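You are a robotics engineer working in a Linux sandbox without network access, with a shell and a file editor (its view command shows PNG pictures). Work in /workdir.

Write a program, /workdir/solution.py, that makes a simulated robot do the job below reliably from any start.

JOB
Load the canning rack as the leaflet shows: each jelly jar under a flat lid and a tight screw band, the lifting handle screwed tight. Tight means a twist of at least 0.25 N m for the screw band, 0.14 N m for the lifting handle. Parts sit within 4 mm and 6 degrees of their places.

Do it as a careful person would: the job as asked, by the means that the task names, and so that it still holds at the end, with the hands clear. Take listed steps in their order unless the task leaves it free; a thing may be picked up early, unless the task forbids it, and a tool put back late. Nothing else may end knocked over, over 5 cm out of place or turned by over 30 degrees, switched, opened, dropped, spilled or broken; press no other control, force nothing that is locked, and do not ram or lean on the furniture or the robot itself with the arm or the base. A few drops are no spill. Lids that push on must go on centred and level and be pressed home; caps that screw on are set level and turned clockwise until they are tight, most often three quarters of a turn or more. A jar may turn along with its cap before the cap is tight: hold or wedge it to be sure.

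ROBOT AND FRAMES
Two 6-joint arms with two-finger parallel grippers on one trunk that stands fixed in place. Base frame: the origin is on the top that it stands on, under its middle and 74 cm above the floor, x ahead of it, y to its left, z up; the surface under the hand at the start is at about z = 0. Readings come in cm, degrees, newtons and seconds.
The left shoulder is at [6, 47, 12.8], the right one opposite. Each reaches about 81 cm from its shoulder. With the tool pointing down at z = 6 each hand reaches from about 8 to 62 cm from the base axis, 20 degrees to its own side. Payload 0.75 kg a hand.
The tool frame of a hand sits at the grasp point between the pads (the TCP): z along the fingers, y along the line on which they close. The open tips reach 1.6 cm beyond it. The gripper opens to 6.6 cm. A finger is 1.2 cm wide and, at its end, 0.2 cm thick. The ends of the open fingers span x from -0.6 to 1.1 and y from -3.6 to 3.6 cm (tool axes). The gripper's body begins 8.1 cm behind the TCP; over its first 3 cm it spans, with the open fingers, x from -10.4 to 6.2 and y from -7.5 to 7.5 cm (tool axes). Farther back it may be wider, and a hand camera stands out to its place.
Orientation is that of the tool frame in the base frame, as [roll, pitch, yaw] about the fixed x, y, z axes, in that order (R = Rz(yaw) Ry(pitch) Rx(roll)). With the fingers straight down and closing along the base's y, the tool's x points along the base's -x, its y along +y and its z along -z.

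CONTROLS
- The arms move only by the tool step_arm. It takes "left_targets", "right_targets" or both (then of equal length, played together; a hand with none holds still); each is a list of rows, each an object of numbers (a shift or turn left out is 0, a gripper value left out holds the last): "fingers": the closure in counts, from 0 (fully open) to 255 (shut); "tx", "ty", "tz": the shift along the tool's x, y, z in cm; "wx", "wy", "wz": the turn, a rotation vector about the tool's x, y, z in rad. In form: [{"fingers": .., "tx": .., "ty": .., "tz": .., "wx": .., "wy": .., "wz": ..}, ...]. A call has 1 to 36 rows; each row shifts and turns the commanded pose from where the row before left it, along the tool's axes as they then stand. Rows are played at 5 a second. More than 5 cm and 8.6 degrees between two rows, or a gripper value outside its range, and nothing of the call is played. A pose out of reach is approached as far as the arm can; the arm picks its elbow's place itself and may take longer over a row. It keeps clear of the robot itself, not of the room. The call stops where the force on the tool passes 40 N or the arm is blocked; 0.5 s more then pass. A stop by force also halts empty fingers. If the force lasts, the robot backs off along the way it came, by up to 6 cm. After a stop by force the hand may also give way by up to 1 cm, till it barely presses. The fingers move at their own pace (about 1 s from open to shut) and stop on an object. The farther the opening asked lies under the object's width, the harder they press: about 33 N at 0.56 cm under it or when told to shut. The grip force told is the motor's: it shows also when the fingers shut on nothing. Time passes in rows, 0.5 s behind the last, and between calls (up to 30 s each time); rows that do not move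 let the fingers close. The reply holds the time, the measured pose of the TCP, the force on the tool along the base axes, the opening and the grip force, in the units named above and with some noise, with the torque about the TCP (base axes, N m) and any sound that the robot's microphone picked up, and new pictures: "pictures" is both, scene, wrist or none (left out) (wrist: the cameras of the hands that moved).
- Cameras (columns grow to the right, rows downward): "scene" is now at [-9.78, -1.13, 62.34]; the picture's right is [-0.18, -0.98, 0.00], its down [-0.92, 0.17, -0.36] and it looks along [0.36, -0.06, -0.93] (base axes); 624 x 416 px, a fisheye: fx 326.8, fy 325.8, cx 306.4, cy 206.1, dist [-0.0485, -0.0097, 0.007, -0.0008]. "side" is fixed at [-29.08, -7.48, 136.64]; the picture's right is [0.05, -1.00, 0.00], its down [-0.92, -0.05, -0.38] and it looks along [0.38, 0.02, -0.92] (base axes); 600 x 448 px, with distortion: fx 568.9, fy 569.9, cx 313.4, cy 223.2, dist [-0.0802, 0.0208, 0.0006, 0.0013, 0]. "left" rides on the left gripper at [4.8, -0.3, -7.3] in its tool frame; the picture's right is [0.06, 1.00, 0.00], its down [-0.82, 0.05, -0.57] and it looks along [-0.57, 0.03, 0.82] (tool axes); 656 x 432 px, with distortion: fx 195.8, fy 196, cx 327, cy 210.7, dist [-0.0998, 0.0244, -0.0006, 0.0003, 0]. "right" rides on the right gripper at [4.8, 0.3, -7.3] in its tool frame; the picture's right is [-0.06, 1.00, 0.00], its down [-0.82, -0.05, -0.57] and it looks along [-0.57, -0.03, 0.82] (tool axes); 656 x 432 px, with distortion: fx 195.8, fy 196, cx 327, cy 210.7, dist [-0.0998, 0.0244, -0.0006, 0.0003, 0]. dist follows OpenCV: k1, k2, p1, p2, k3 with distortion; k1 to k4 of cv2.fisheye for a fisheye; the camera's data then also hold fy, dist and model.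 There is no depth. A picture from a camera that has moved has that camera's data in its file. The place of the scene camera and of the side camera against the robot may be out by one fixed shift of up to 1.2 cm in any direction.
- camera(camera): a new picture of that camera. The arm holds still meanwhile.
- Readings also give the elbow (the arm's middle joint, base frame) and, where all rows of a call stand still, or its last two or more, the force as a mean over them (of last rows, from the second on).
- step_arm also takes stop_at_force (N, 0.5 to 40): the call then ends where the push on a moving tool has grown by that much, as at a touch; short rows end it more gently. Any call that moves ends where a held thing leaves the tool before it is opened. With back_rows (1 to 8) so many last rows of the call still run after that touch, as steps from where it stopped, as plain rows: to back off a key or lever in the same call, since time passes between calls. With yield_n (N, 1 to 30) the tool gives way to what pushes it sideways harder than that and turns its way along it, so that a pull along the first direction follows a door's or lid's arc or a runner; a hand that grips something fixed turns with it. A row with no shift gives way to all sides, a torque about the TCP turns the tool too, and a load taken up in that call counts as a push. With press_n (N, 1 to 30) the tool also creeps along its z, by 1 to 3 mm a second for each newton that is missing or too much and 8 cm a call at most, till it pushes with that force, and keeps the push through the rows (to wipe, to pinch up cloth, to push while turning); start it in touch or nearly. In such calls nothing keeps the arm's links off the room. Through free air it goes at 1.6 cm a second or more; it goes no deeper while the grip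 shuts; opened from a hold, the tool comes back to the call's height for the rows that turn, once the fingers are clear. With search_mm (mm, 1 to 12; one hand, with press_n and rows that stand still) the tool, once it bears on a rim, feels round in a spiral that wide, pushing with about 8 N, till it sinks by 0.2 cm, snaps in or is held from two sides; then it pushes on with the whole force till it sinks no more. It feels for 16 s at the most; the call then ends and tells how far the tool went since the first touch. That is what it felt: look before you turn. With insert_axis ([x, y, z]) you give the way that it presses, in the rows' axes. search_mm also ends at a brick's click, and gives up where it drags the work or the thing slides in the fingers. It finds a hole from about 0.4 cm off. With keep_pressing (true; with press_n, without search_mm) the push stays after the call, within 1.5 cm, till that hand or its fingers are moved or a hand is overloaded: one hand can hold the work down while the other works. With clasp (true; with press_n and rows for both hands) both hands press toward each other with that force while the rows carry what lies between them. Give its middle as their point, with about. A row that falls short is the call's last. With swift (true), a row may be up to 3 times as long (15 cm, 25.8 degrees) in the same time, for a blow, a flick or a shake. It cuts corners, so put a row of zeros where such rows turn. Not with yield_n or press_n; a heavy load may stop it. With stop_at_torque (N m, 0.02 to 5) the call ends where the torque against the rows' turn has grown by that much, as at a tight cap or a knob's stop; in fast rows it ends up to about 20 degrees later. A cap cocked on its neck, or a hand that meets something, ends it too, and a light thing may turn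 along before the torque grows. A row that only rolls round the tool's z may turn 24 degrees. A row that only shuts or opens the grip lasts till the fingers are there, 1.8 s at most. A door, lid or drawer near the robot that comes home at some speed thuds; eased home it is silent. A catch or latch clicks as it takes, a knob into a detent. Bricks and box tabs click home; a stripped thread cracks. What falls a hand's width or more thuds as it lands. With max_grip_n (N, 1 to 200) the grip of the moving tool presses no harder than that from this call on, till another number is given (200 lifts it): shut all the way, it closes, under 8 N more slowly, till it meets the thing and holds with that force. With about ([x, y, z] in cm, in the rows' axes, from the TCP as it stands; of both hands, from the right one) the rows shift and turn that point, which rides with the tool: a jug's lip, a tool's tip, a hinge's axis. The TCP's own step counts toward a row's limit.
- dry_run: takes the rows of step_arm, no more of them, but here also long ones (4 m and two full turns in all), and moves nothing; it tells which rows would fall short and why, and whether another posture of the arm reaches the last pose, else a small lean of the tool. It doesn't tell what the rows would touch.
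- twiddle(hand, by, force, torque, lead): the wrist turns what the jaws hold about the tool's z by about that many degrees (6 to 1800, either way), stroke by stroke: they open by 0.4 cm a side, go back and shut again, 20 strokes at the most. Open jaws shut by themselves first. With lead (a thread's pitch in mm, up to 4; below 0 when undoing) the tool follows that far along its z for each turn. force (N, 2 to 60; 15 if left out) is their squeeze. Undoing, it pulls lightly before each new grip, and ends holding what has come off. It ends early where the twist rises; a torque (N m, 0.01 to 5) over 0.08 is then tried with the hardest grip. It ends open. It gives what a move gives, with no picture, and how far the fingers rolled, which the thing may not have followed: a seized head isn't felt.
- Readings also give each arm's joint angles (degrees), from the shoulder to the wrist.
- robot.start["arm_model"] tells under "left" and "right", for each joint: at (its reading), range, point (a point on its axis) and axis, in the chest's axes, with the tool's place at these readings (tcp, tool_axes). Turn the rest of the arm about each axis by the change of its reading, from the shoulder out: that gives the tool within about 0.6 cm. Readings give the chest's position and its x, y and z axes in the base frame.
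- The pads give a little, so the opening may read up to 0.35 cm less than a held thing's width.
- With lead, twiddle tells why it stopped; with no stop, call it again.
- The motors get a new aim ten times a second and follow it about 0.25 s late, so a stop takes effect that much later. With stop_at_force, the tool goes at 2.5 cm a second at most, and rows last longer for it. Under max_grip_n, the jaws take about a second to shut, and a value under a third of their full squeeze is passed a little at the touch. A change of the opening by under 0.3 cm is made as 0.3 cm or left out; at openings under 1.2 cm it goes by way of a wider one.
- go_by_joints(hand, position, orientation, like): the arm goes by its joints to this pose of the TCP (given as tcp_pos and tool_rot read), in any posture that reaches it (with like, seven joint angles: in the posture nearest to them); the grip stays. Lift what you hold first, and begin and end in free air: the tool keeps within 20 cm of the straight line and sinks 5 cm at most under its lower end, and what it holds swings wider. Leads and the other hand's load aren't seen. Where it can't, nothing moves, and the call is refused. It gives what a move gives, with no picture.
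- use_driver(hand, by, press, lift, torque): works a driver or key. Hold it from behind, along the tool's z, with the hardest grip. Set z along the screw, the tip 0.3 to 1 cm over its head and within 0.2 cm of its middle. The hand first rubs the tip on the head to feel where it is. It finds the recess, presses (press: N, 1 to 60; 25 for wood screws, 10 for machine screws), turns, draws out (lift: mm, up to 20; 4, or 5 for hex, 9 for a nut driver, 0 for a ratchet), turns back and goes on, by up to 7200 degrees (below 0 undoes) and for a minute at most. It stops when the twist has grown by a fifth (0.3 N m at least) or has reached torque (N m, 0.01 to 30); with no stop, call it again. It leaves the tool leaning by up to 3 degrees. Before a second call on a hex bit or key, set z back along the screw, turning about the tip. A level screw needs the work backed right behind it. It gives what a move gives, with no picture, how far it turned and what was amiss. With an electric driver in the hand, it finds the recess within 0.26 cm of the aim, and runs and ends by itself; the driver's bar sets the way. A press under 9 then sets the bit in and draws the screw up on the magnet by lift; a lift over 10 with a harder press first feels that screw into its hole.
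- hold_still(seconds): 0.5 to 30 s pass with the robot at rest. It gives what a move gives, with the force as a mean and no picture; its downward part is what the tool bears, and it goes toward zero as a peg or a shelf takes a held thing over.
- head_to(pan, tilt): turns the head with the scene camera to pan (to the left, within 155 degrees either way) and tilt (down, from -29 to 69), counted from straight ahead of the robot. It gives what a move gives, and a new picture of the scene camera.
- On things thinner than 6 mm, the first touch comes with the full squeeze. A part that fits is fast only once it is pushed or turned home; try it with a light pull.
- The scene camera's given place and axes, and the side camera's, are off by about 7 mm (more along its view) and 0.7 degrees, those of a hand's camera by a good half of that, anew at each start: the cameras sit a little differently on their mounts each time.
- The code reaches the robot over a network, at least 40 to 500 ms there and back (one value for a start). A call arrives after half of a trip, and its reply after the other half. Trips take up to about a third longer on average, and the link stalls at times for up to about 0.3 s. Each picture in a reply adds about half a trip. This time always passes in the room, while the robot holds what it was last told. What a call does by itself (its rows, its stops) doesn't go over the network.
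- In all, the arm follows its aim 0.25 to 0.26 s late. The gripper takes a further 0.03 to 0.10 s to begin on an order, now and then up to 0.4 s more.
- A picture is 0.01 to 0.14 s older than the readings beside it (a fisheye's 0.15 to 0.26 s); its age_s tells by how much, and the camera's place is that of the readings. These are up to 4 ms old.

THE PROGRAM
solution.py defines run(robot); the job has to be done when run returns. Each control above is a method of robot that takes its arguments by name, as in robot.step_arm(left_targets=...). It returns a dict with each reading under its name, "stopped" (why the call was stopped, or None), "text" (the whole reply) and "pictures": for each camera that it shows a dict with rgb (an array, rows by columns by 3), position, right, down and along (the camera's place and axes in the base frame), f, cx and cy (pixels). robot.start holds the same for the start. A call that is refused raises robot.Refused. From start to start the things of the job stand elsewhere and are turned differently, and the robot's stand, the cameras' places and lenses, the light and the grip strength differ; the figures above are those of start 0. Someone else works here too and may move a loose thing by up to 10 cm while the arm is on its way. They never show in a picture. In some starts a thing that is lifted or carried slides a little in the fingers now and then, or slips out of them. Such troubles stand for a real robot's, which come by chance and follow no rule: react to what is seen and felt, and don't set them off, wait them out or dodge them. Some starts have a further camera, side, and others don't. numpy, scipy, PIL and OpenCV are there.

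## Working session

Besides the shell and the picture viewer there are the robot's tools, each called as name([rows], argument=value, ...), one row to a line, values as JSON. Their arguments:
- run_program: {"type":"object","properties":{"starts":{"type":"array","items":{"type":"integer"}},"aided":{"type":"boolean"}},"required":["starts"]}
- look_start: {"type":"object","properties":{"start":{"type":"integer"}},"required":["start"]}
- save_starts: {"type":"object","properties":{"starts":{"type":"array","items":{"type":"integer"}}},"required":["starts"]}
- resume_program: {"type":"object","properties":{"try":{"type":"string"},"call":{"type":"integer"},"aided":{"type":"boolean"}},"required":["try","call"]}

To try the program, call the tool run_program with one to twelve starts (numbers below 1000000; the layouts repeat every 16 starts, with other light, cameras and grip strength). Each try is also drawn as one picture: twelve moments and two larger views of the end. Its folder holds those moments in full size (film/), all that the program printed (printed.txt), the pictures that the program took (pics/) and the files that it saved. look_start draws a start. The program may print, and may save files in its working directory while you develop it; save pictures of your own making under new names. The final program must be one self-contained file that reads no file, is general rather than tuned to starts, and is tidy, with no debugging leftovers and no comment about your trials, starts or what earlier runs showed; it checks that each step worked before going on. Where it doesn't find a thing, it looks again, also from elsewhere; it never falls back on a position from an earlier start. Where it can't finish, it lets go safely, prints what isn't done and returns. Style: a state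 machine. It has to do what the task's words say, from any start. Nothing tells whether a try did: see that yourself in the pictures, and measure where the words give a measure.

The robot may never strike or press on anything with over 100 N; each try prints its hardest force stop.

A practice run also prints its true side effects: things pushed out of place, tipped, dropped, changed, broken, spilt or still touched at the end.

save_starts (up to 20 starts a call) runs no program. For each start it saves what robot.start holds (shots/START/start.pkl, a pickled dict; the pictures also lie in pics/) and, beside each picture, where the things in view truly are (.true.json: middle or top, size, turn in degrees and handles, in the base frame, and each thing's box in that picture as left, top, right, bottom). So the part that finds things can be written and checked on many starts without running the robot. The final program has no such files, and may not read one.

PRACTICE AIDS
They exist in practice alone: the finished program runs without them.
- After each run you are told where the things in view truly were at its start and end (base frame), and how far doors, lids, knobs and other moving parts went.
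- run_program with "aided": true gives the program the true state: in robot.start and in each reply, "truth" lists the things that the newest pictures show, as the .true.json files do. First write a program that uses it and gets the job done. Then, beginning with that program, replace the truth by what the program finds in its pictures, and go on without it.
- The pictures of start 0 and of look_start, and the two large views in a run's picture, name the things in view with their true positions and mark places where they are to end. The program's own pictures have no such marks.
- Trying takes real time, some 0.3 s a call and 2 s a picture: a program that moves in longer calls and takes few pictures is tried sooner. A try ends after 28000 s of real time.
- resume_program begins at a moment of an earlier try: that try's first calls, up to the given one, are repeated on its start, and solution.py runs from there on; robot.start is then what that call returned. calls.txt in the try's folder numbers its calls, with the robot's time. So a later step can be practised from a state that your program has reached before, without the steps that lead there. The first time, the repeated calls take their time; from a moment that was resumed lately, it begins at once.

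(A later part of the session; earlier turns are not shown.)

View /workdir/pics/b.png

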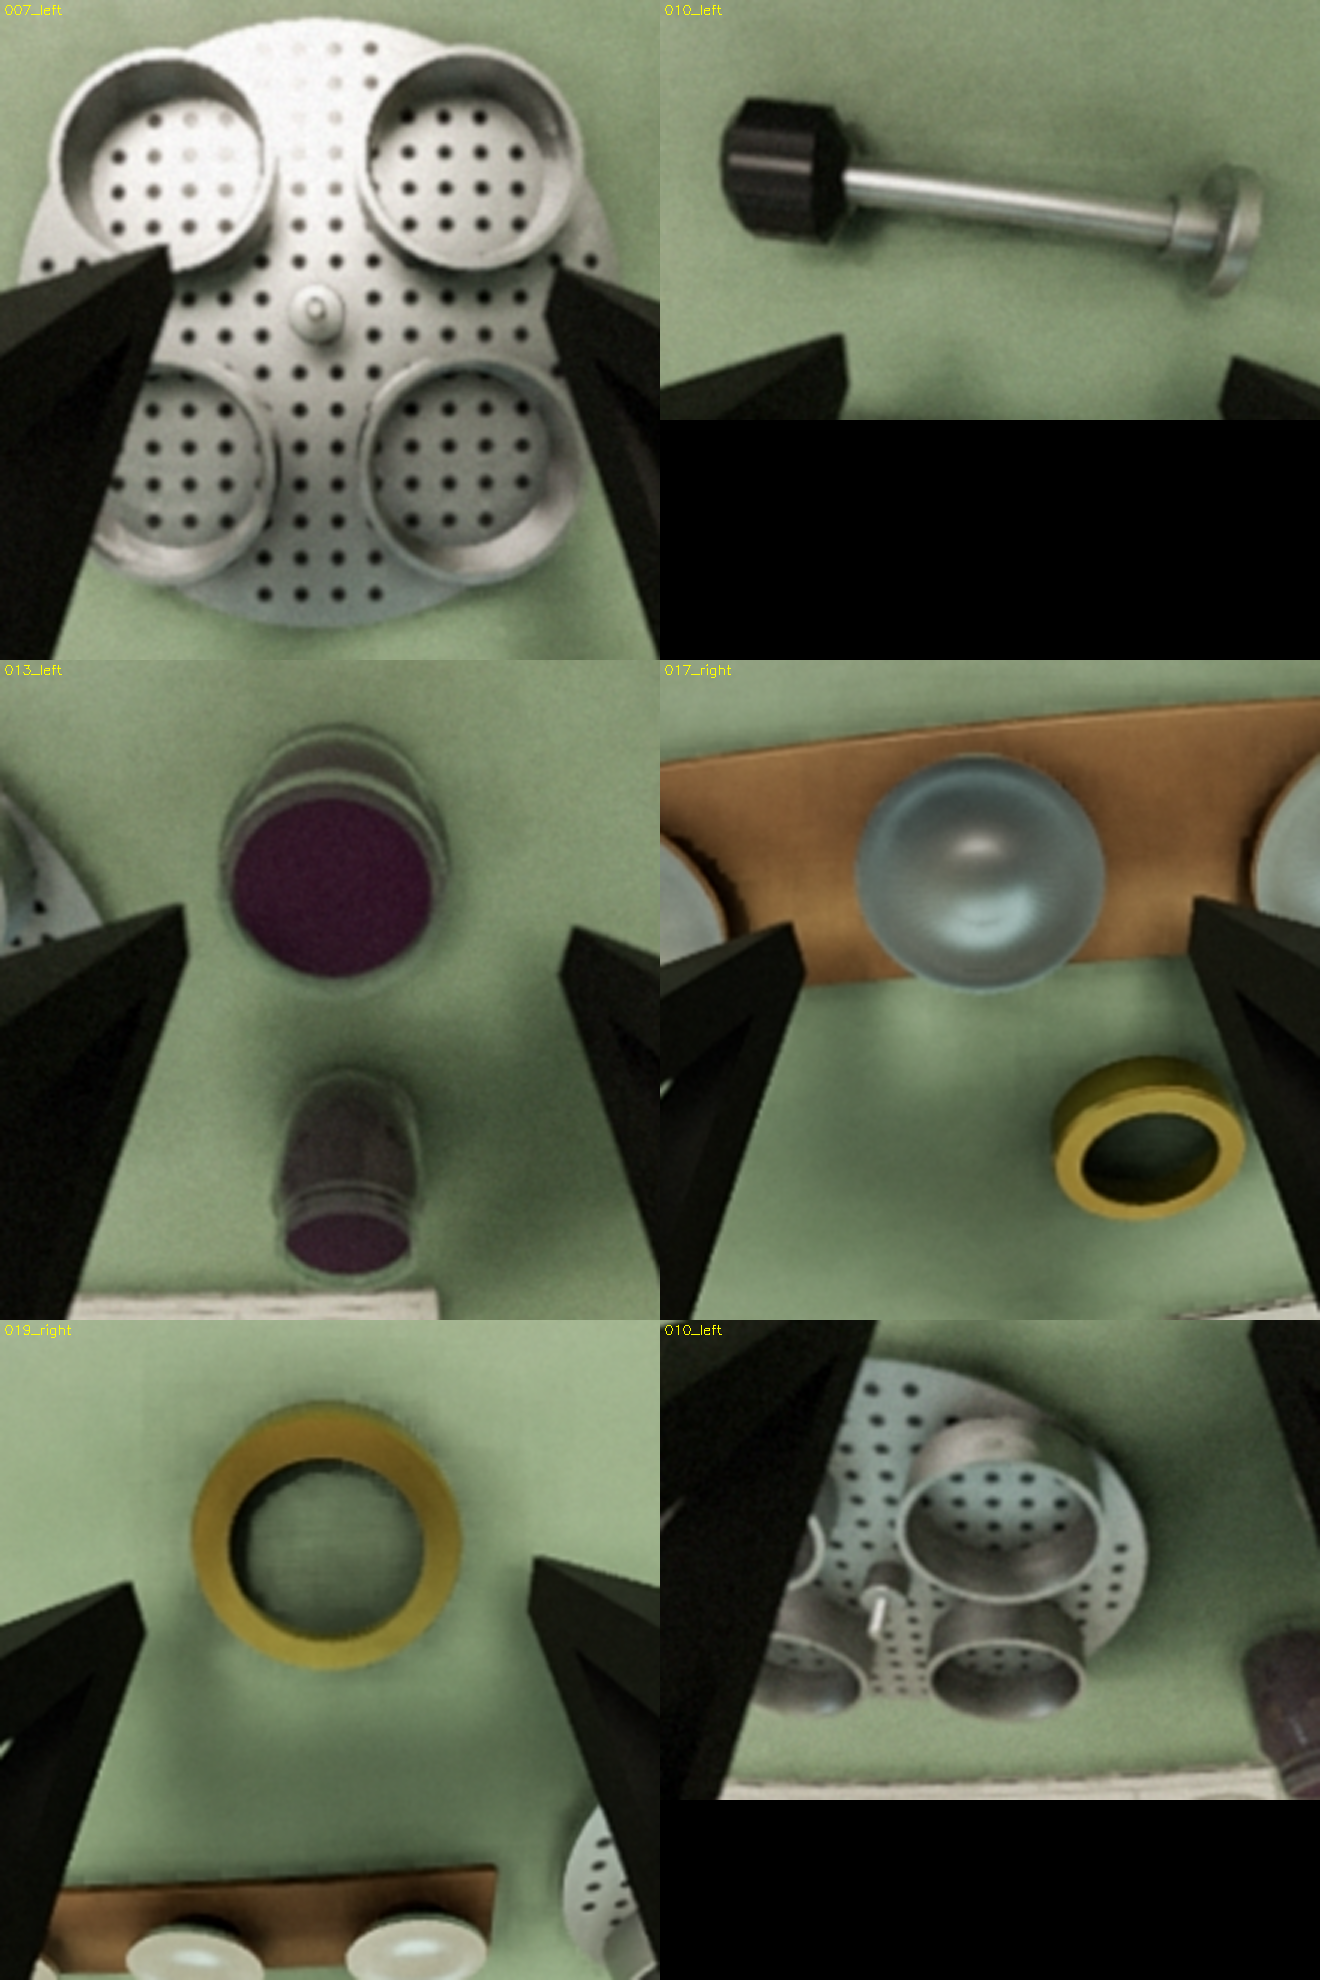

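View /workdir/pics/c.png

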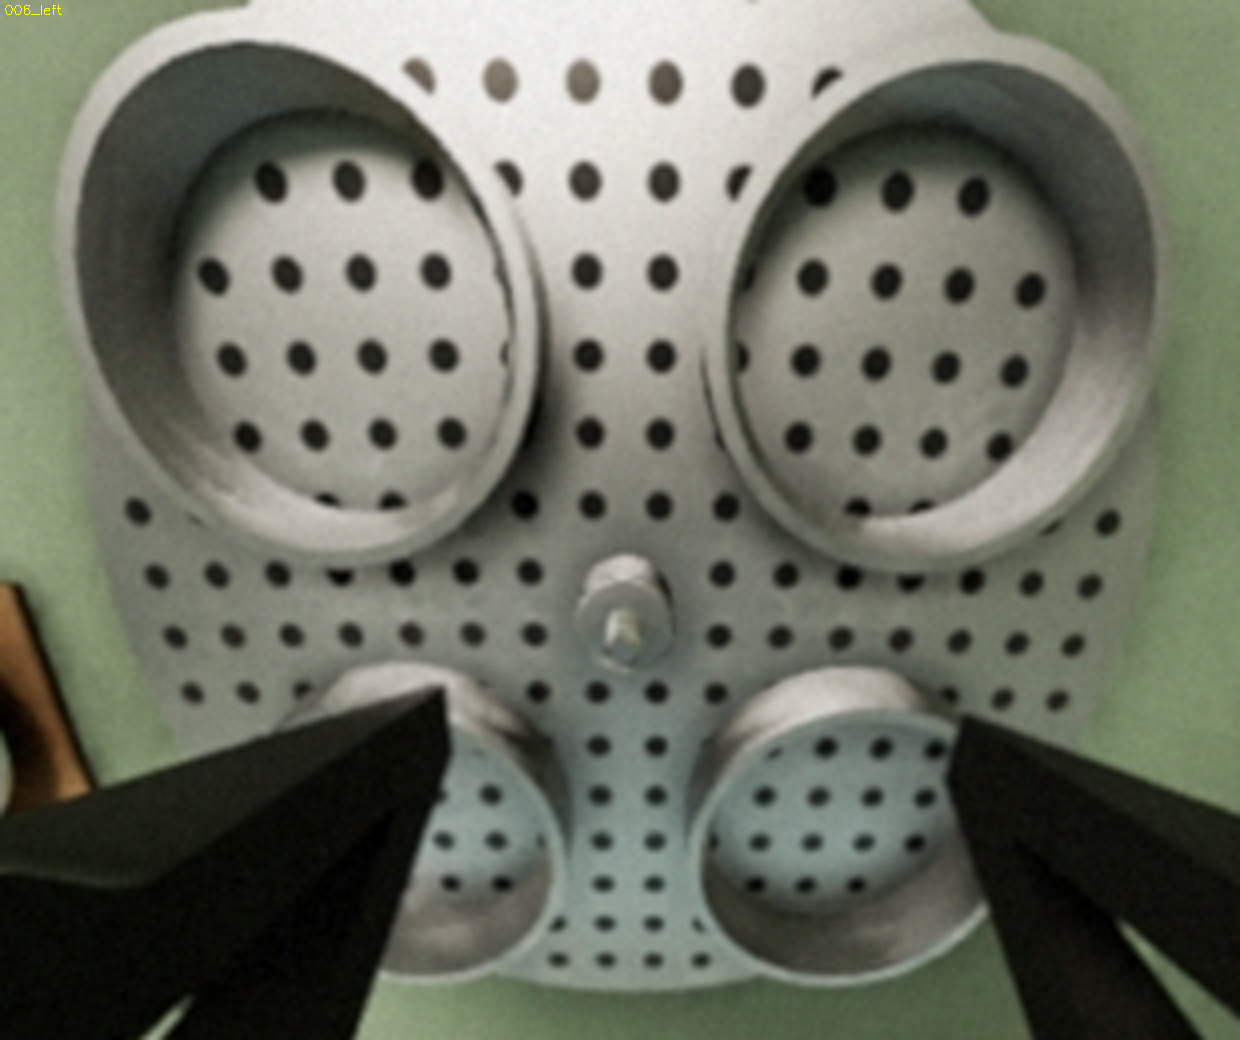

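```bash
cd /workdir; cat > dev/kin.py <<'E'
import numpy as np
from scipy.spatial.transform import Rotation as Rot
D=np.pi/180
def rx(a): c,s=np.cos(a),np.sin(a); return np.array([[1,0,0],[0,c,-s],[0,s,c]])
def ry(a): c,s=np.cos(a),np.sin(a); return np.array([[c,0,s],[0,1,0],[-s,0,c]])
def rz(a): c,s=np.cos(a),np.sin(a); return np.array([[c,-s,0],[s,c,0],[0,0,1]])
def R_of(rpy): return Rot.from_euler('xyz', rpy, degrees=True).as_matrix()
SH={'left':np.array([6,47,12.8]),'right':np.array([6,-47,12.8])}
SG={'left':np.array([-1,1,1,-1,1,-1.]),'right':np.ones(6)}
L1=np.hypot(30,6); A1=np.arctan2(6,30); L2=30.; L3=19.98
def fk(side,q,full=False):
    R1=rz(q[0]); e=SH[side]+R1@ry(q[1]+A1)@[0,0,L1]
    R3=R1@ry(q[1]+q[2]); w=e+R3[:,2]*L2
    R4=R3@rz(q[3]); R=R4@ry(q[4])@rz(q[5]); p=w+R[:,2]*L3
    if not full: return p,R
    ax=np.array([[0,0,1],R1[:,1],R1[:,1],R3[:,2],R4[:,1],R[:,2]]); pt=np.array([SH[side],SH[side],e,w,w,w])
    return p,R,ax,pt
def jac(side,q):
    p,R,ax,pt=fk(side,q,True)
    return np.vstack([np.cross(ax,p-pt).T,ax.T])
def ik(side,p,R):
    w=p-R[:,2]*L3-SH[side]; q1=np.arctan2(w[1],w[0]); r=np.hypot(w[0],w[1]); d=np.hypot(r,w[2])
    c=(d*d-L1*L1-L2*L2)/(2*L1*L2)
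    if abs(c)>1: return None
    b=np.arccos(c); a=np.arctan2(r,w[2])-np.arctan2(L2*np.sin(b),L1+L2*c)
    q2=a-A1; q3=b+A1
    M=(rz(q1)@ry(q2+q3)).T@R
    return np.array([q1,q2,q3,np.arctan2(M[1,2],M[0,2]),np.arccos(np.clip(M[2,2],-1,1)),np.arctan2(M[2,1],-M[2,0])])
def qread(side,o):
    return np.delete(np.array(o[side+'_joint angles']),2)*SG[side]*D
def down(yaw=0,pitch=0,roll=0):
    return rz(yaw*D)@ry(pitch*D)@rx(roll*D)@np.diag([-1.,1,-1])
E
cat > dev/log.py <<'E'
import pickle
class Logged:
    def __init__(s,robot):
        s._r=robot; s.start=robot.start; s.Refused=robot.Refused; s._f=open('log.pkl','wb'); s.n=0
        s.note('start',{},robot.start)
    def note(s,*a):
        pickle.dump(a,s._f); s._f.flush()
    def __getattr__(s,n):
        def f(**k):
            o=getattr(s._r,n)(**k); s.n+=1; s.note(n,k,o); return o
        return f
def readlog(d):
    out=[]
    with open(d+'/log.pkl','rb') as f:
        while True:
            try: out.append(pickle.load(f))
            except EOFError: return out
E
cat > dev/x1.py <<'E'
class Arm:
    def __init__(s, robot, side):
        s.r=robot; s.side=side; s.upd(robot.start); s.cp=s.p.copy(); s.cR=s.R.copy()
    def upd(s,o):
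        s.o=o; s.p=np.array(o[s.side+'_tcp_pos'],float); s.R=R_of(o[s.side+'_tool_rot']); s.q=ik(s.side,s.p,s.R)
    def rows(s,p,R,step=3.0,ang=7.0):
        p=np.array(p,float)
        rv=Rot.from_matrix(s.cR.T@R).as_rotvec()
        n=max(1,int(np.ceil(max(np.linalg.norm(p-s.cp)/step,np.degrees(np.linalg.norm(rv))/ang))))
        out=[]; Rk=s.cR.copy(); d=(p-s.cp)/n; w=rv/n
        for i in range(n):
            t=Rk.T@d
            out.append(dict(tx=t[0],ty=t[1],tz=t[2],wx=w[0],wy=w[1],wz=w[2]))
            Rk=Rk@Rot.from_rotvec(w).as_matrix()
        s.cp=p; s.cR=R
        return [{k:float(v) for k,v in r.items()} for r in out]
    def go(s,p,R,pictures=None,tag='',still=0,**kw):
        rows=s.rows(p,R)+[{'tx':0.}]*still
        while rows:
            k=dict(kw)
            if pictures and len(rows)<=36: k['pictures']=pictures
            o=s.r.step_arm(**{s.side+'_targets':rows[:36]},**k); rows=rows[36:]
        s.upd(o)
        s.r.note('cmd',dict(side=s.side,p=s.cp,R=s.cR,tag=tag),None)
        if o['stopped']: print(o['stopped'])
        return o
def run(robot):
    robot=Logged(robot)
    rng=np.random.default_rng(1)
    rack=[t for t in robot.start['truth'] if t['name']=='canning rack'][0]['centre']
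    A={s:Arm(robot,s) for s in ('left','right')}
    for s,a in A.items():
        a.go([30,SH[s][1]*0.9,22],down(0))
    for s,a in A.items():
        sg=1 if s=='left' else -1
        # friction staircase
        p0=np.array([30,sg*15,15.]); R0=down(0)
        a.go(p0,R0); q0=ik(s,p0,R0)
        for d in list(np.arange(0,4.1,.25))+list(np.arange(3.75,-2.1,-.25))+list(np.arange(-1.5,2.1,.5)):
            a.go(*fk(s,q0+d*D*np.array([1,-1,1,1,1,1])),tag='stair',still=3)
        n=0
        while n<22:
            yaw=rng.uniform(-100,100); pitch=rng.uniform(-15,35); roll=rng.uniform(-10,10)
            p=np.array([rack[0]+rng.uniform(-6,4),rack[1]+sg*rng.uniform(-4,8),rng.uniform(11,16)])
            R=down(yaw,pitch,roll); q=ik(s,p,R)
            if q is None or q[2]<25*D or abs(q[5])>160*D or q[4]>120*D: continue
            n+=1
            a.go(p,R,pictures='wrist',tag='cal',still=3)
        a.go(a.cp,down(0))
        a.go([30,SH[s][1]*0.9,22],down(0))
        for f in (60,120,180,255,0):
            o=robot.step_arm(**{s+'_targets':[dict(fingers=f)]*6},pictures='wrist')
            print(f,o[s+'_opening'],o[s+'_gripper_force'])
E
cat dev/kin.py dev/log.py dev/x1.py > solution.py
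python3 - <<'E'
import sys,pickle; sys.path.insert(0,'dev')
from kin import *
for s in range(0,16,3):
    o=pickle.load(open(f'shots/{s}/start.pkl','rb'))
    for side in SH:
        q=qread(side,o); p,R=fk(side,q)
        print(np.round(p-o[side+'_tcp_pos'],2),np.round((ik(side,np.array(o[side+'_tcp_pos']),R_of(o[side+'_tool_rot']))-q)/D,2), np.round(np.linalg.norm(np.array(o['arm_model'][side]['tcp'])-o['arm_model'][side]['point'][5]),3))
        pc=o['pictures'][side]; Rt=R_of(o[side+'_tool_rot'])
        print('   ',np.round(Rt.T@(pc['position']-o[side+'_tcp_pos']),2),np.round(Rt.T@pc['right'],3),np.round(Rt.T@pc['along'],3),pc['f'],pc['cx'],pc['cy'],pc['dist'])
E
```

```text
[ 0.01 -0.08 -0.05] [-0.01 -0.27  0.38  0.1  -0.12 -0.11] 19.982
    [ 4.7  -0.28 -7.37] [ 0.06   0.998 -0.   ] [-0.572  0.034  0.819] 195.8 327.0 210.7 [-0.0998  0.0244 -0.0006  0.0003  0.    ]
[ 0.   -0.05  0.03] [ 0.09 -0.01  0.06 -0.02 -0.09  0.17] 19.972
    [ 4.72  0.22 -7.35] [-0.059  0.998 -0.001] [-0.572 -0.033  0.819] 195.8 327.0 210.7 [-0.0998  0.0244 -0.0006  0.0003  0.    ]
[ 0.07 -0.01 -0.06] [-0.07 -0.15  0.1  -0.   -0.02 -0.07] 19.971
    [ 4.76 -0.33 -7.36] [0.059 0.998 0.   ] [-0.573  0.034  0.819] 195.8 327.0 210.7 [-0.0998  0.0244 -0.0006  0.0003  0.    ]
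[ 0.05  0.02 -0.05] [ 0.08 -0.11  0.05 -0.09  0.04  0.07] 19.971
    [ 4.8   0.21 -7.32] [-0.06   0.998  0.   ] [-0.574 -0.035  0.818] 195.8 327.0 210.7 [-0.0998  0.0244 -0.0006  0.0003  0.    ]
[-0.01 -0.02 -0.  ] [ 0.03 -0.13  0.2  -0.01 -0.18 -0.06] 19.972
    [ 4.82 -0.34 -7.35] [0.061 0.998 0.   ] [-0.575  0.035  0.818] 195.8 327.0 210.7 [-0.0998  0.0244 -0.0006  0.0003  0.    ]
[-0.04  0.03  0.02] [-0.01 -0.02  0.06 -0.11 -0.11  0.09] 19.971
    [ 4.86  0.24 -7.38] [-0.058  0.998  0.   ] [-0.574 -0.033  0.818] 195.8 327.0 210.7 [-0.0998  0.0244 -0.0006  0.0003  0.    ]
[ 0.08 -0.03 -0.  ] [-0.04 -0.18  0.22 -0.04 -0.08 -0.05] 19.981
    [ 4.79 -0.32 -7.35] [ 0.059  0.998 -0.002] [-0.575  0.036  0.817] 195.8 327.0 210.7 [-0.0998  0.0244 -0.0006  0.0003  0.    ]
[0.01 0.02 0.03] [ 0.02 -0.05  0.13 -0.05 -0.06 -0.07] 19.982
    [ 4.89  0.29 -7.37] [-0.061  0.998 -0.001] [-0.575 -0.034  0.818] 195.8 327.0 210.7 [-0.0998  0.0244 -0.0006  0.0003  0.    ]
[-0.03 -0.03 -0.04] [ 0.02 -0.8   1.49  0.08 -0.8  -0.09] 19.973
    [ 4.75 -0.23 -7.36] [ 0.06   0.998 -0.001] [-0.573  0.035  0.818] 195.8 327.0 210.7 [-0.0998  0.0244 -0.0006  0.0003  0.    ]
[ 0.02 -0.   -0.04] [ 0.02 -0.14  0.07 -0.01 -0.1   0.1 ] 19.971
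    [ 4.64  0.31 -7.35] [-0.058  0.998 -0.001] [-0.573 -0.033  0.819] 195.8 327.0 210.7 [-0.0998  0.0244 -0.0006  0.0003  0.    ]
[ 0.01 -0.01 -0.02] [-0.04 -0.07  0.09  0.08 -0.05 -0.04] 19.982
    [ 4.72 -0.22 -7.38] [ 0.06   0.998 -0.002] [-0.573  0.036  0.819] 195.8 327.0 210.7 [-0.0998  0.0244 -0.0006  0.0003  0.    ]
[ 0.03  0.   -0.05] [ 0.03 -0.09 -0.01 -0.   -0.    0.03] 19.971
    [ 4.67  0.32 -7.34] [-0.059  0.998 -0.001] [-0.574 -0.033  0.818] 195.8 327.0 210.7 [-0.0998  0.0244 -0.0006  0.0003  0.    ]
```

run_program(starts=[0,7,14], aided=true)

```text
start 0: the program ran to its end; ended at 354 s after 160 calls; force stops 0; side effects: none; picture: runs/004_start0/film.png
truly, at the start (base frame, cm): canning rack middle [28.8, 0.0, 1.7], turned -90.0 degrees; homemade jelly jar middle [23.5, 41.8, 3.3], turned 177.0 degrees; flat lid middle [31.1, -15.4, 1.7], turned -91.0 degrees; homemade jelly jar middle [18.1, 31.9, 3.3], turned 58.0 degrees; flat lid middle [30.9, -23.4, 1.7], turned -91.0 degrees; homemade jelly jar middle [23.1, 17.6, 3.3], turned -145.0 degrees; flat lid middle [30.7, -31.4, 1.7], turned -91.0 degrees; homemade jelly jar middle [35.4, 18.2, 3.3], turned 0.0 degrees; flat lid middle [30.5, -39.4, 1.7], turned -91.0 degrees; screw band middle [40.0, -19.7, 0.7], turned 70.0 degrees; screw band middle [0.4, -23.9, 0.7], turned -41.0 degrees; screw band middle [16.0, -16.5, 0.7], turned -64.0 degrees; screw band middle [20.3, -47.8, 0.7], turned 54.0 degrees; lifting handle middle [12.0, 5.2, 1.5], turned -96.0 degrees; lid board middle [30.8, -27.4, 0.7], turned -91.0 degrees; leaflet middle [59.4, 3.3, 13.3], turned -84.0 degrees
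truly, at the end (base frame, cm): canning rack middle [28.8, 0.0, 1.7], turned -90.0 degrees; homemade jelly jar middle [23.5, 41.8, 3.3], turned 177.0 degrees; flat lid middle [31.1, -15.4, 1.7], turned -91.0 degrees; homemade jelly jar middle [18.1, 31.9, 3.3], turned 58.0 degrees; flat lid middle [30.9, -23.4, 1.7], turned -91.0 degrees; homemade jelly jar middle [23.1, 17.6, 3.3], turned -145.0 degrees; flat lid middle [30.7, -31.4, 1.7], turned -91.0 degrees; homemade jelly jar middle [35.4, 18.2, 3.3], turned 0.0 degrees; flat lid middle [30.5, -39.4, 1.7], turned -91.0 degrees; screw band middle [40.0, -19.7, 0.7], turned 70.0 degrees; screw band middle [0.4, -23.9, 0.7], turned -41.0 degrees; screw band middle [16.0, -16.5, 0.7], turned -64.0 degrees; screw band middle [20.3, -47.8, 0.7], turned 54.0 degrees; lifting handle middle [12.0, 5.2, 1.5], turned -96.0 degrees; lid board middle [30.8, -27.4, 0.7], turned -91.0 degrees
60 5.0 0.0
120 3.51 0.1
180 1.89 0.2
255 0.0 26.0
0 6.59 0.1
60 5.0 0.1
120 3.51 0.0
180 1.89 0.0
255 0.0 25.5
0 6.55 0.0

start 7: the program ran to its end; ended at 336 s after 160 calls; force stops 0; side effects: none; picture: runs/004_start7/film.png
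truly, at the start (base frame, cm): canning rack middle [28.8, 0.0, 1.7], turned -90.0 degrees; homemade jelly jar middle [23.5, 18.5, 3.3], turned 86.0 degrees; flat lid middle [30.6, -19.2, 1.7], turned -89.0 degrees; homemade jelly jar middle [29.0, 42.3, 3.3], turned -153.0 degrees; flat lid middle [30.8, -27.2, 1.7], turned -89.0 degrees; homemade jelly jar middle [39.4, 18.2, 3.3], turned -94.0 degrees; flat lid middle [30.9, -35.2, 1.7], turned -89.0 degrees; homemade jelly jar middle [51.4, 23.7, 3.3], turned -120.0 degrees; flat lid middle [31.0, -43.2, 1.7], turned -89.0 degrees; screw band middle [21.3, -17.6, 0.7], turned -85.0 degrees; screw band middle [19.2, -25.8, 0.7], turned 82.0 degrees; screw band middle [6.0, -28.0, 0.7], turned 103.0 degrees; screw band middle [4.6, -11.8, 0.7], turned 123.0 degrees; lifting handle middle [30.5, 26.0, 1.5], turned 164.0 degrees; lid board middle [30.8, -31.2, 0.7], turned -89.0 degrees; leaflet middle [58.8, -10.9, 13.3], turned -80.0 degrees
truly, at the end (base frame, cm): canning rack middle [28.8, 0.0, 1.7], turned -90.0 degrees; homemade jelly jar middle [23.5, 18.5, 3.3], turned 86.0 degrees; flat lid middle [30.6, -19.2, 1.7], turned -89.0 degrees; homemade jelly jar middle [29.0, 42.3, 3.3], turned -153.0 degrees; flat lid middle [30.8, -27.2, 1.7], turned -89.0 degrees; homemade jelly jar middle [39.4, 18.2, 3.3], turned -94.0 degrees; flat lid middle [30.9, -35.2, 1.7], turned -89.0 degrees; homemade jelly jar middle [51.4, 23.7, 3.3], turned -120.0 degrees; flat lid middle [31.0, -43.2, 1.7], turned -89.0 degrees; screw band middle [21.3, -17.6, 0.7], turned -85.0 degrees; screw band middle [19.2, -25.8, 0.7], turned 82.0 degrees; screw band middle [6.0, -28.0, 0.7], turned 103.0 degrees; screw band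 middle [4.6, -11.8, 0.7], turned 123.0 degrees; lifting handle middle [30.5, 26.0, 1.5], turned 164.0 degrees; lid board middle [30.8, -31.2, 0.7], turned -89.0 degrees
60 5.02 0.1
120 3.5 0.0
180 1.91 0.0
255 0.0 25.6
0 6.6 0.1
60 5.02 0.0
120 3.5 0.1
180 1.91 0.1
255 0.0 25.4
0 6.6 0.0

start 14: the program ran to its end; ended at 343 s after 160 calls; force stops 0; side effects: none; picture: runs/004_start14/film.png
truly, at the start (base frame, cm): canning rack middle [30.3, 0.5, 1.7], turned -88.0 degrees; homemade jelly jar middle [33.2, 16.7, 3.3], turned 7.0 degrees; flat lid middle [41.1, -15.1, 1.7], turned -83.0 degrees; homemade jelly jar middle [25.2, 41.9, 3.3], turned 30.0 degrees; flat lid middle [42.0, -23.0, 1.7], turned -83.0 degrees; homemade jelly jar middle [39.0, 31.9, 3.3], turned 69.0 degrees; flat lid middle [43.0, -30.9, 1.7], turned -83.0 degrees; homemade jelly jar middle [24.9, 27.1, 3.3], turned -144.0 degrees; flat lid middle [43.9, -38.9, 1.7], turned -83.0 degrees; screw band middle [15.3, 2.5, 0.7], turned 95.0 degrees; screw band middle [28.0, -50.4, 0.7], turned -178.0 degrees; screw band middle [19.5, -46.1, 0.7], turned 178.0 degrees; screw band middle [22.4, -19.8, 0.7], turned -92.0 degrees; lifting handle middle [3.1, 19.9, 1.5], turned -42.0 degrees; lid board middle [42.5, -27.0, 0.7], turned -83.0 degrees; leaflet middle [61.5, 3.6, 13.3], turned -95.0 degrees
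truly, at the end (base frame, cm): canning rack middle [30.3, 0.5, 1.7], turned -88.0 degrees; homemade jelly jar middle [33.2, 16.7, 3.3], turned 7.0 degrees; flat lid middle [41.1, -15.1, 1.7], turned -83.0 degrees; homemade jelly jar middle [25.2, 41.9, 3.3], turned 30.0 degrees; flat lid middle [42.0, -23.0, 1.7], turned -83.0 degrees; homemade jelly jar middle [39.0, 31.9, 3.3], turned 69.0 degrees; flat lid middle [43.0, -30.9, 1.7], turned -83.0 degrees; homemade jelly jar middle [24.9, 27.1, 3.3], turned -144.0 degrees; flat lid middle [43.9, -38.9, 1.7], turned -83.0 degrees; screw band middle [15.3, 2.5, 0.7], turned 95.0 degrees; screw band middle [28.0, -50.4, 0.7], turned -178.0 degrees; screw band middle [19.5, -46.1, 0.7], turned 178.0 degrees; screw band middle [22.4, -19.8, 0.7], turned -92.0 degrees; lifting handle middle [3.1, 19.9, 1.5], turned -42.0 degrees
60 5.02 0.1
120 3.5 0.0
180 1.91 0.1
255 0.0 26.0
0 6.6 0.1
60 5.02 0.1
120 3.5 0.1
180 1.91 0.1
255 0.0 25.4
0 6.6 0.2
```

```bash
cd /workdir; ls runs; cat runs/*_start7/printed.txt
```

```text
002_start1
003_start0
004_start0
004_start14
004_start7
60 5.02 0.1
120 3.5 0.0
180 1.91 0.0
255 0.0 25.6
0 6.6 0.1
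60 5.02 0.0
120 3.5 0.1
180 1.91 0.1
255 0.0 25.4
0 6.6 0.0
```

```bash
cd /workdir; cat > dev/an1.py <<'E'
import sys; sys.path.insert(0,'dev')
from kin import *; from log import *
np.set_printoptions(precision=2,suppress=True,linewidth=200)
L=readlog(sys.argv[1])
last=None
for n,k,o in L:
    if n=='step_arm': last=o
    if n=='cmd' and k['tag']=='stair' and k['side']==sys.argv[2]:
        s=k['side']; qc=ik(s,k['p'],k['R']); p=np.array(last[s+'_tcp_pos']); R=R_of(last[s+'_tool_rot']); q=ik(s,p,R)
        J=jac(s,q); J[:3]/=100
        tau=J.T@np.r_[last[s+'_force'],last[s+'_moment']]
        print(qc/D,(q-qc)/D,(qread(s,last)-q)/D,tau)
E
python3 dev/an1.py runs/004_start0 right; python3 - <<'E'
import sys; sys.path.insert(0,'/workdir/dev')
from log import *
L=readlog('/workdir/runs/004_start0')
print([o for n,k,o in L if n=='step_arm'][10]['text'])
E
```

```text
[53.13  9.18 93.29  0.   77.53 53.13] [ 0.14 -0.51  0.37 -0.59  0.59  0.36] [-0.07  0.13 -0.06  0.09 -0.02 -0.09] [-0.44  0.27  2.52 -0.15  1.93 -0.  ]
[53.38  8.93 93.54  0.25 77.78 53.38] [ 0.2  -0.24  0.13 -0.78  0.23  0.41] [ 0.02  0.11 -0.07  0.03 -0.01 -0.09] [-0.22 -0.65 -0.83 -0.05  0.03 -0.01]
[53.63  8.68 93.79  0.5  78.03 53.63] [-0.01 -0.06  0.12 -0.72 -0.1   0.14] [-0.02  0.18 -0.12  0.02  0.08 -0.07] [-0.   -0.96 -2.7  -0.08 -1.17 -0.01]
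[53.88  8.43 94.04  0.75 78.28 53.88] [ 0.09  0.19 -0.05 -0.86 -0.23  0.11] [ 0.03  0.18 -0.2   0.01  0.16  0.01] [-0.49 -0.99 -2.03 -0.33 -1.19 -0.03]
[54.13  8.18 94.29  1.   78.53 54.13] [ 0.2   0.43  0.12 -0.7  -0.24  0.23] [-0.03  0.19 -0.21  0.    0.11 -0.06] [ 0.09  0.14 -0.73 -0.01 -0.88  0.02]
[54.38  7.93 94.54  1.25 78.78 54.38] [-0.03  0.68 -0.19 -0.6  -0.06 -0.08] [ 0.05  0.09 -0.06 -0.05 -0.02 -0.  ] [-0.05  0.28 -1.49 -0.13 -1.45 -0.05]
[54.63  7.68 94.79  1.5  79.03 54.63] [ 0.16  0.94  0.04 -0.9  -0.35  0.11] [ 0.01  0.09 -0.14  0.1   0.03 -0.14] [-0.21 -0.32 -3.7  -0.2  -2.5  -0.05]
[54.88  7.43 95.04  1.75 79.28 54.88] [ 0.07  1.1  -0.09 -0.63 -0.3   0.4 ] [-0.05  0.18 -0.15  0.08  0.02 -0.08] [-0.36  0.23 -2.3  -0.26 -2.07 -0.05]
[55.13  7.18 95.29  2.   79.53 55.13] [ 0.11  1.22 -0.13 -0.84 -0.5   0.43] [-0.04  0.1  -0.06  0.04  0.07 -0.06] [-0.05  0.07 -3.62 -0.11 -2.87 -0.05]
[55.38  6.93 95.54  2.25 79.78 55.38] [-0.06  1.13 -0.15 -0.52 -0.38  0.15] [ 0.07  0.15 -0.1  -0.03  0.   -0.03] [-0.43 -0.05 -3.81 -0.27 -2.93 -0.04]
[55.63  6.68 95.79  2.5  80.03 55.63] [ 0.15  1.28 -0.2  -0.72 -0.25  0.34] [ 0.02  0.14 -0.2   0.02  0.13 -0.07] [-0.45  0.17 -3.04 -0.32 -2.55 -0.05]
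[55.88  6.43 96.04  2.75 80.28 55.88] [ 0.18  1.22 -0.11 -0.99 -0.31  0.26] [ 0.04  0.06 -0.03  0.04  0.03 -0.04] [-0.26  0.26 -2.68 -0.19 -2.31 -0.01]
[56.13  6.18 96.29  3.   80.53 56.13] [ 0.05  1.38 -0.26 -0.73 -0.24  0.02] [ 0.02  0.04 -0.03  0.03  0.01  0.05] [-0.49  0.44 -3.41 -0.26 -2.92 -0.01]
[56.38  5.93 96.54  3.25 80.78 56.38] [ 0.21  1.14  0.   -1.01 -0.45  0.18] [ 0.01  0.13 -0.05  0.06 -0.02 -0.06] [-0.11  0.1  -4.03 -0.09 -3.03 -0.07]
[56.63  5.68 96.79  3.5  81.03 56.63] [ 0.08  1.37 -0.16 -0.74 -0.44 -0.06] [-0.01  0.06 -0.14  0.04  0.01  0.03] [-0.33  0.51 -2.74 -0.21 -2.52 -0.04]
[56.88  5.43 97.04  3.75 81.28 56.88] [ 0.11  1.37 -0.23 -0.6  -0.43  0.3 ] [ 0.01  0.11 -0.12  0.05  0.05 -0.08] [-0.39 -0.34 -3.73 -0.07 -2.57 -0.  ]
[57.13  5.18 97.29  4.   81.53 57.13] [ 0.12  1.19 -0.04 -0.83 -0.71  0.3 ] [-0.05  0.13 -0.16  0.03  0.09 -0.13] [-0.18  0.16 -3.58 -0.04 -2.92 -0.02]
[56.88  5.43 97.04  3.75 81.28 56.88] [ 0.24  0.95  0.15 -0.56 -0.27  0.42] [-0.02  0.12 -0.09  0.01  0.09  0.  ] [ 0.18  1.42  0.31  0.03 -0.9   0.02]
[56.63  5.68 96.79  3.5  81.03 56.63] [ 0.34  0.68  0.32 -0.62  0.01  0.68] [ 0.03  0.14 -0.11  0.02  0.06 -0.01] [0.31 1.42 1.47 0.21 0.11 0.03]
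[56.38  5.93 96.54  3.25 80.78 56.38] [ 0.31  0.44  0.53 -0.49  0.05  0.18] [ 0.01  0.03 -0.08  0.04 -0.02 -0.06] [0.37 1.07 1.89 0.29 1.07 0.07]
[56.13  6.18 96.29  3.   80.53 56.13] [ 0.26  0.18  0.56 -0.55  0.25  0.11] [-0.09  0.04 -0.05  0.05  0.03 -0.14] [0.34 1.41 3.11 0.16 1.59 0.01]
[55.88  6.43 96.04  2.75 80.28 55.88] [ 0.42 -0.06  0.41 -0.49  0.41  0.23] [ 0.    0.13 -0.16  0.04  0.01 -0.01] [0.43 0.99 3.62 0.24 2.24 0.04]
[55.63  6.68 95.79  2.5  80.03 55.63] [ 0.35 -0.34  0.41 -0.45  0.35  0.22] [ 0.02  0.17 -0.11  0.05  0.02 -0.05] [0.37 0.84 4.03 0.17 2.6  0.03]
[55.38  6.93 95.54  2.25 79.78 55.38] [ 0.43 -0.43  0.37 -0.6   0.59  0.38] [-0.01  0.1  -0.12 -0.05  0.03  0.04] [0.18 0.71 4.07 0.14 2.76 0.04]
[55.13  7.18 95.29  2.   79.53 55.13] [ 0.43 -0.49  0.47 -0.64  0.15  0.44] [-0.06  0.11 -0.16  0.04  0.03 -0.07] [0.23 0.6  2.58 0.19 1.79 0.02]
[54.88  7.43 95.04  1.75 79.28 54.88] [ 0.26 -0.52  0.61 -0.4   0.3   0.37] [-0.04  0.1  -0.05  0.05  0.02 -0.15] [0.41 0.72 3.69 0.34 2.49 0.07]
[54.63  7.68 94.79  1.5  79.03 54.63] [ 0.3  -0.23  0.38 -0.55  0.34  0.49] [-0.03  0.06 -0.08  0.05  0.03 -0.02] [0.44 0.86 3.95 0.34 2.62 0.06]
[54.38  7.93 94.54  1.25 78.78 54.38] [ 0.26 -0.38  0.5  -0.46 -0.21  0.49] [ 0.06  0.06 -0.05  0.01  0.03  0.03] [ 0.01 -0.4   0.69  0.11  1.01  0.04]
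[54.13  8.18 94.29  1.   78.53 54.13] [ 0.12 -0.45  0.56 -0.3  -0.01  0.36] [-0.05  0.07 -0.15  0.1   0.08 -0.09] [-0.09  1.06  3.96  0.02  2.23  0.05]
[53.88  8.43 94.04  0.75 78.28 53.88] [ 0.26 -0.56  0.64 -0.36  0.18  0.57] [-0.04  0.13 -0.18  0.01  0.04 -0.15] [0.35 1.17 4.12 0.26 2.6  0.03]
[53.63  8.68 93.79  0.5  78.03 53.63] [ 0.36 -0.49  0.69 -0.51  0.16  0.25] [-0.09  0.11 -0.09  0.11  0.11 -0.08] [0.25 0.89 4.06 0.25 2.67 0.08]
[53.38  8.93 93.54  0.25 77.78 53.38] [ 0.31 -0.22  0.28 -0.57  0.46  0.38] [ 0.01 -0.01 -0.02  0.02 -0.03 -0.06] [0.17 1.12 4.2  0.17 2.68 0.01]
[53.13  9.18 93.29  0.   77.53 53.13] [ 0.29 -0.27  0.39 -0.45 -0.2   0.39] [-0.02  0.09 -0.09  0.05  0.07 -0.12] [ 0.38 -0.66  0.01  0.27  0.65  0.04]
[52.88  9.43 93.04 -0.25 77.28 52.88] [ 0.18 -0.46  0.54 -0.2   0.09  0.28] [ 0.04  0.03 -0.08 -0.05  0.03  0.04] [-0.05  1.13  3.89  0.09  2.28  0.04]
[52.63  9.68 92.79 -0.5  77.03 52.63] [ 0.22 -0.68  0.77 -0.36  0.03  0.41] [-0.05  0.11 -0.07  0.06  0.05 -0.04] [0.38 0.59 3.36 0.33 2.38 0.06]
[52.38  9.93 92.54 -0.75 76.78 52.38] [ 0.19 -0.53  0.72 -0.42  0.08  0.46] [ 0.03  0.11 -0.06  0.07  0.05 -0.04] [0.13 0.83 3.97 0.23 2.68 0.03]
[52.13 10.18 92.29 -1.   76.53 52.13] [ 0.38 -0.56  0.75 -0.47  0.21  0.21] [-0.01  0.08 -0.04  0.07  0.06 -0.04] [-0.21  0.96  4.06  0.07  2.68  0.04]
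[51.88 10.43 92.04 -1.25 76.28 51.88] [ 0.39 -0.49  0.58 -0.52  0.44  0.3 ] [-0.07  0.06 -0.03  0.07 -0.02 -0.08] [0.   0.62 3.64 0.16 2.57 0.03]
[51.63 10.68 91.79 -1.5  76.03 51.63] [ 0.3  -0.5   0.56 -0.51  0.52  0.26] [ 0.07  0.12 -0.16  0.01  0.05  0.01] [0.26 0.49 3.82 0.31 2.77 0.04]
[51.38 10.93 91.54 -1.75 75.78 51.38] [ 0.14 -0.66  0.7  -0.34  0.09  0.32] [-0.02  0.03 -0.05 -0.01  0.03 -0.1 ] [-0.13  0.38  2.89  0.13  2.13  0.04]
[51.13 11.18 91.29 -2.   75.53 51.13] [ 0.26 -0.74  0.8  -0.41  0.07  0.43] [ 0.    0.17 -0.19  0.01  0.1  -0.06] [-0.12  1.33  4.39  0.13  2.77  0.04]
[51.63 10.68 91.79 -1.5  76.03 51.63] [ 0.08 -0.13  0.12 -0.8  -0.02  0.21] [-0.01  0.05 -0.02  0.   -0.01 -0.04] [-0.14  0.11  1.31 -0.11  0.62 -0.01]
[52.13 10.18 92.29 -1.   76.53 52.13] [ 0.07  0.35 -0.3  -0.73  0.02  0.06] [ 0.    0.08 -0.09  0.03 -0.05 -0.09] [-0.58 -0.22 -1.65 -0.38 -1.35 -0.02]
[52.63  9.68 92.79 -0.5  77.03 52.63] [ 0.21  0.83 -0.09 -0.75 -0.29  0.5 ] [-0.04  0.1  -0.01  0.05 -0.04 -0.13] [-0.09 -0.52 -3.23 -0.17 -2.32 -0.03]
[53.13  9.18 93.29  0.   77.53 53.13] [ 0.11  1.25 -0.04 -0.98 -0.42  0.24] [-0.04  0.08 -0.16  0.08 -0.   -0.07] [-0.43 -0.19 -4.12 -0.31 -3.14 -0.03]
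[53.63  8.68 93.79  0.5  78.03 53.63] [ 0.06  1.14  0.08 -0.84 -0.6   0.03] [ 0.01  0.08 -0.08  0.04  0.07  0.04] [ 0.02 -0.13 -3.79 -0.07 -2.91 -0.02]
[54.13  8.18 94.29  1.   78.53 54.13] [ 0.16  1.38 -0.2  -0.96 -0.18  0.03] [ 0.01  0.04 -0.09 -0.04  0.05 -0.06] [-0.22 -0.31 -4.22 -0.24 -3.06 -0.06]
[54.63  7.68 94.79  1.5  79.03 54.63] [ 0.08  1.38 -0.28 -0.93 -0.25  0.23] [-0.01  0.14 -0.11  0.03  0.03 -0.06] [-0.45 -0.33 -4.05 -0.29 -2.97 -0.01]
[55.13  7.18 95.29  2.   79.53 55.13] [ 0.13  1.3  -0.18 -0.91 -0.45  0.16] [ 0.04  0.12 -0.12  0.01  0.02  0.01] [-0.5  -0.37 -4.2  -0.34 -3.04 -0.05]
time: 19.4
left_tcp_pos: [30.38, 16.99, 14.96]
left_tool_rot: [177.9, 0.0, 179.7]
left_force: [5.7, -8.9, 0.3]
left_mean force: [6.4, -8.93, 0.7]
left_moment: [-0.3, -0.13, 0.02]
left_opening: 6.59
left_gripper_force: 0.1
left_joint angles: [51.6, 7.9, 0.0, 95.1, -1.3, 78.6, 51.5]
left_elbow: [12.19, 39.1, 41.69]
right_tcp_pos: [29.85, -42.29, 21.95]
right_tool_rot: [180.0, -0.4, 179.9]
right_force: [4.9, 0.7, 1.3]
right_mean force: [4.75, 1.16, 1.58]
right_moment: [0.0, 0.21, -0.02]
right_opening: 6.59
right_gripper_force: 0.1
right_joint angles: [11.1, -21.7, 0.0, 113.5, 0.1, 88.6, 11.2]
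right_elbow: [0.61, -48.1, 42.91]
left joints allow a turn about the tool's z of: [220.0, -120.0]
chest position: [-0.0, 0.01, 12.8]
chest axes: [[1.0, 0.0, 0.0], [0.0, 1.0, 0.0], [0.0, 0.0, 1.0]]
head pan, tilt: [-10.3, 68.8]
```

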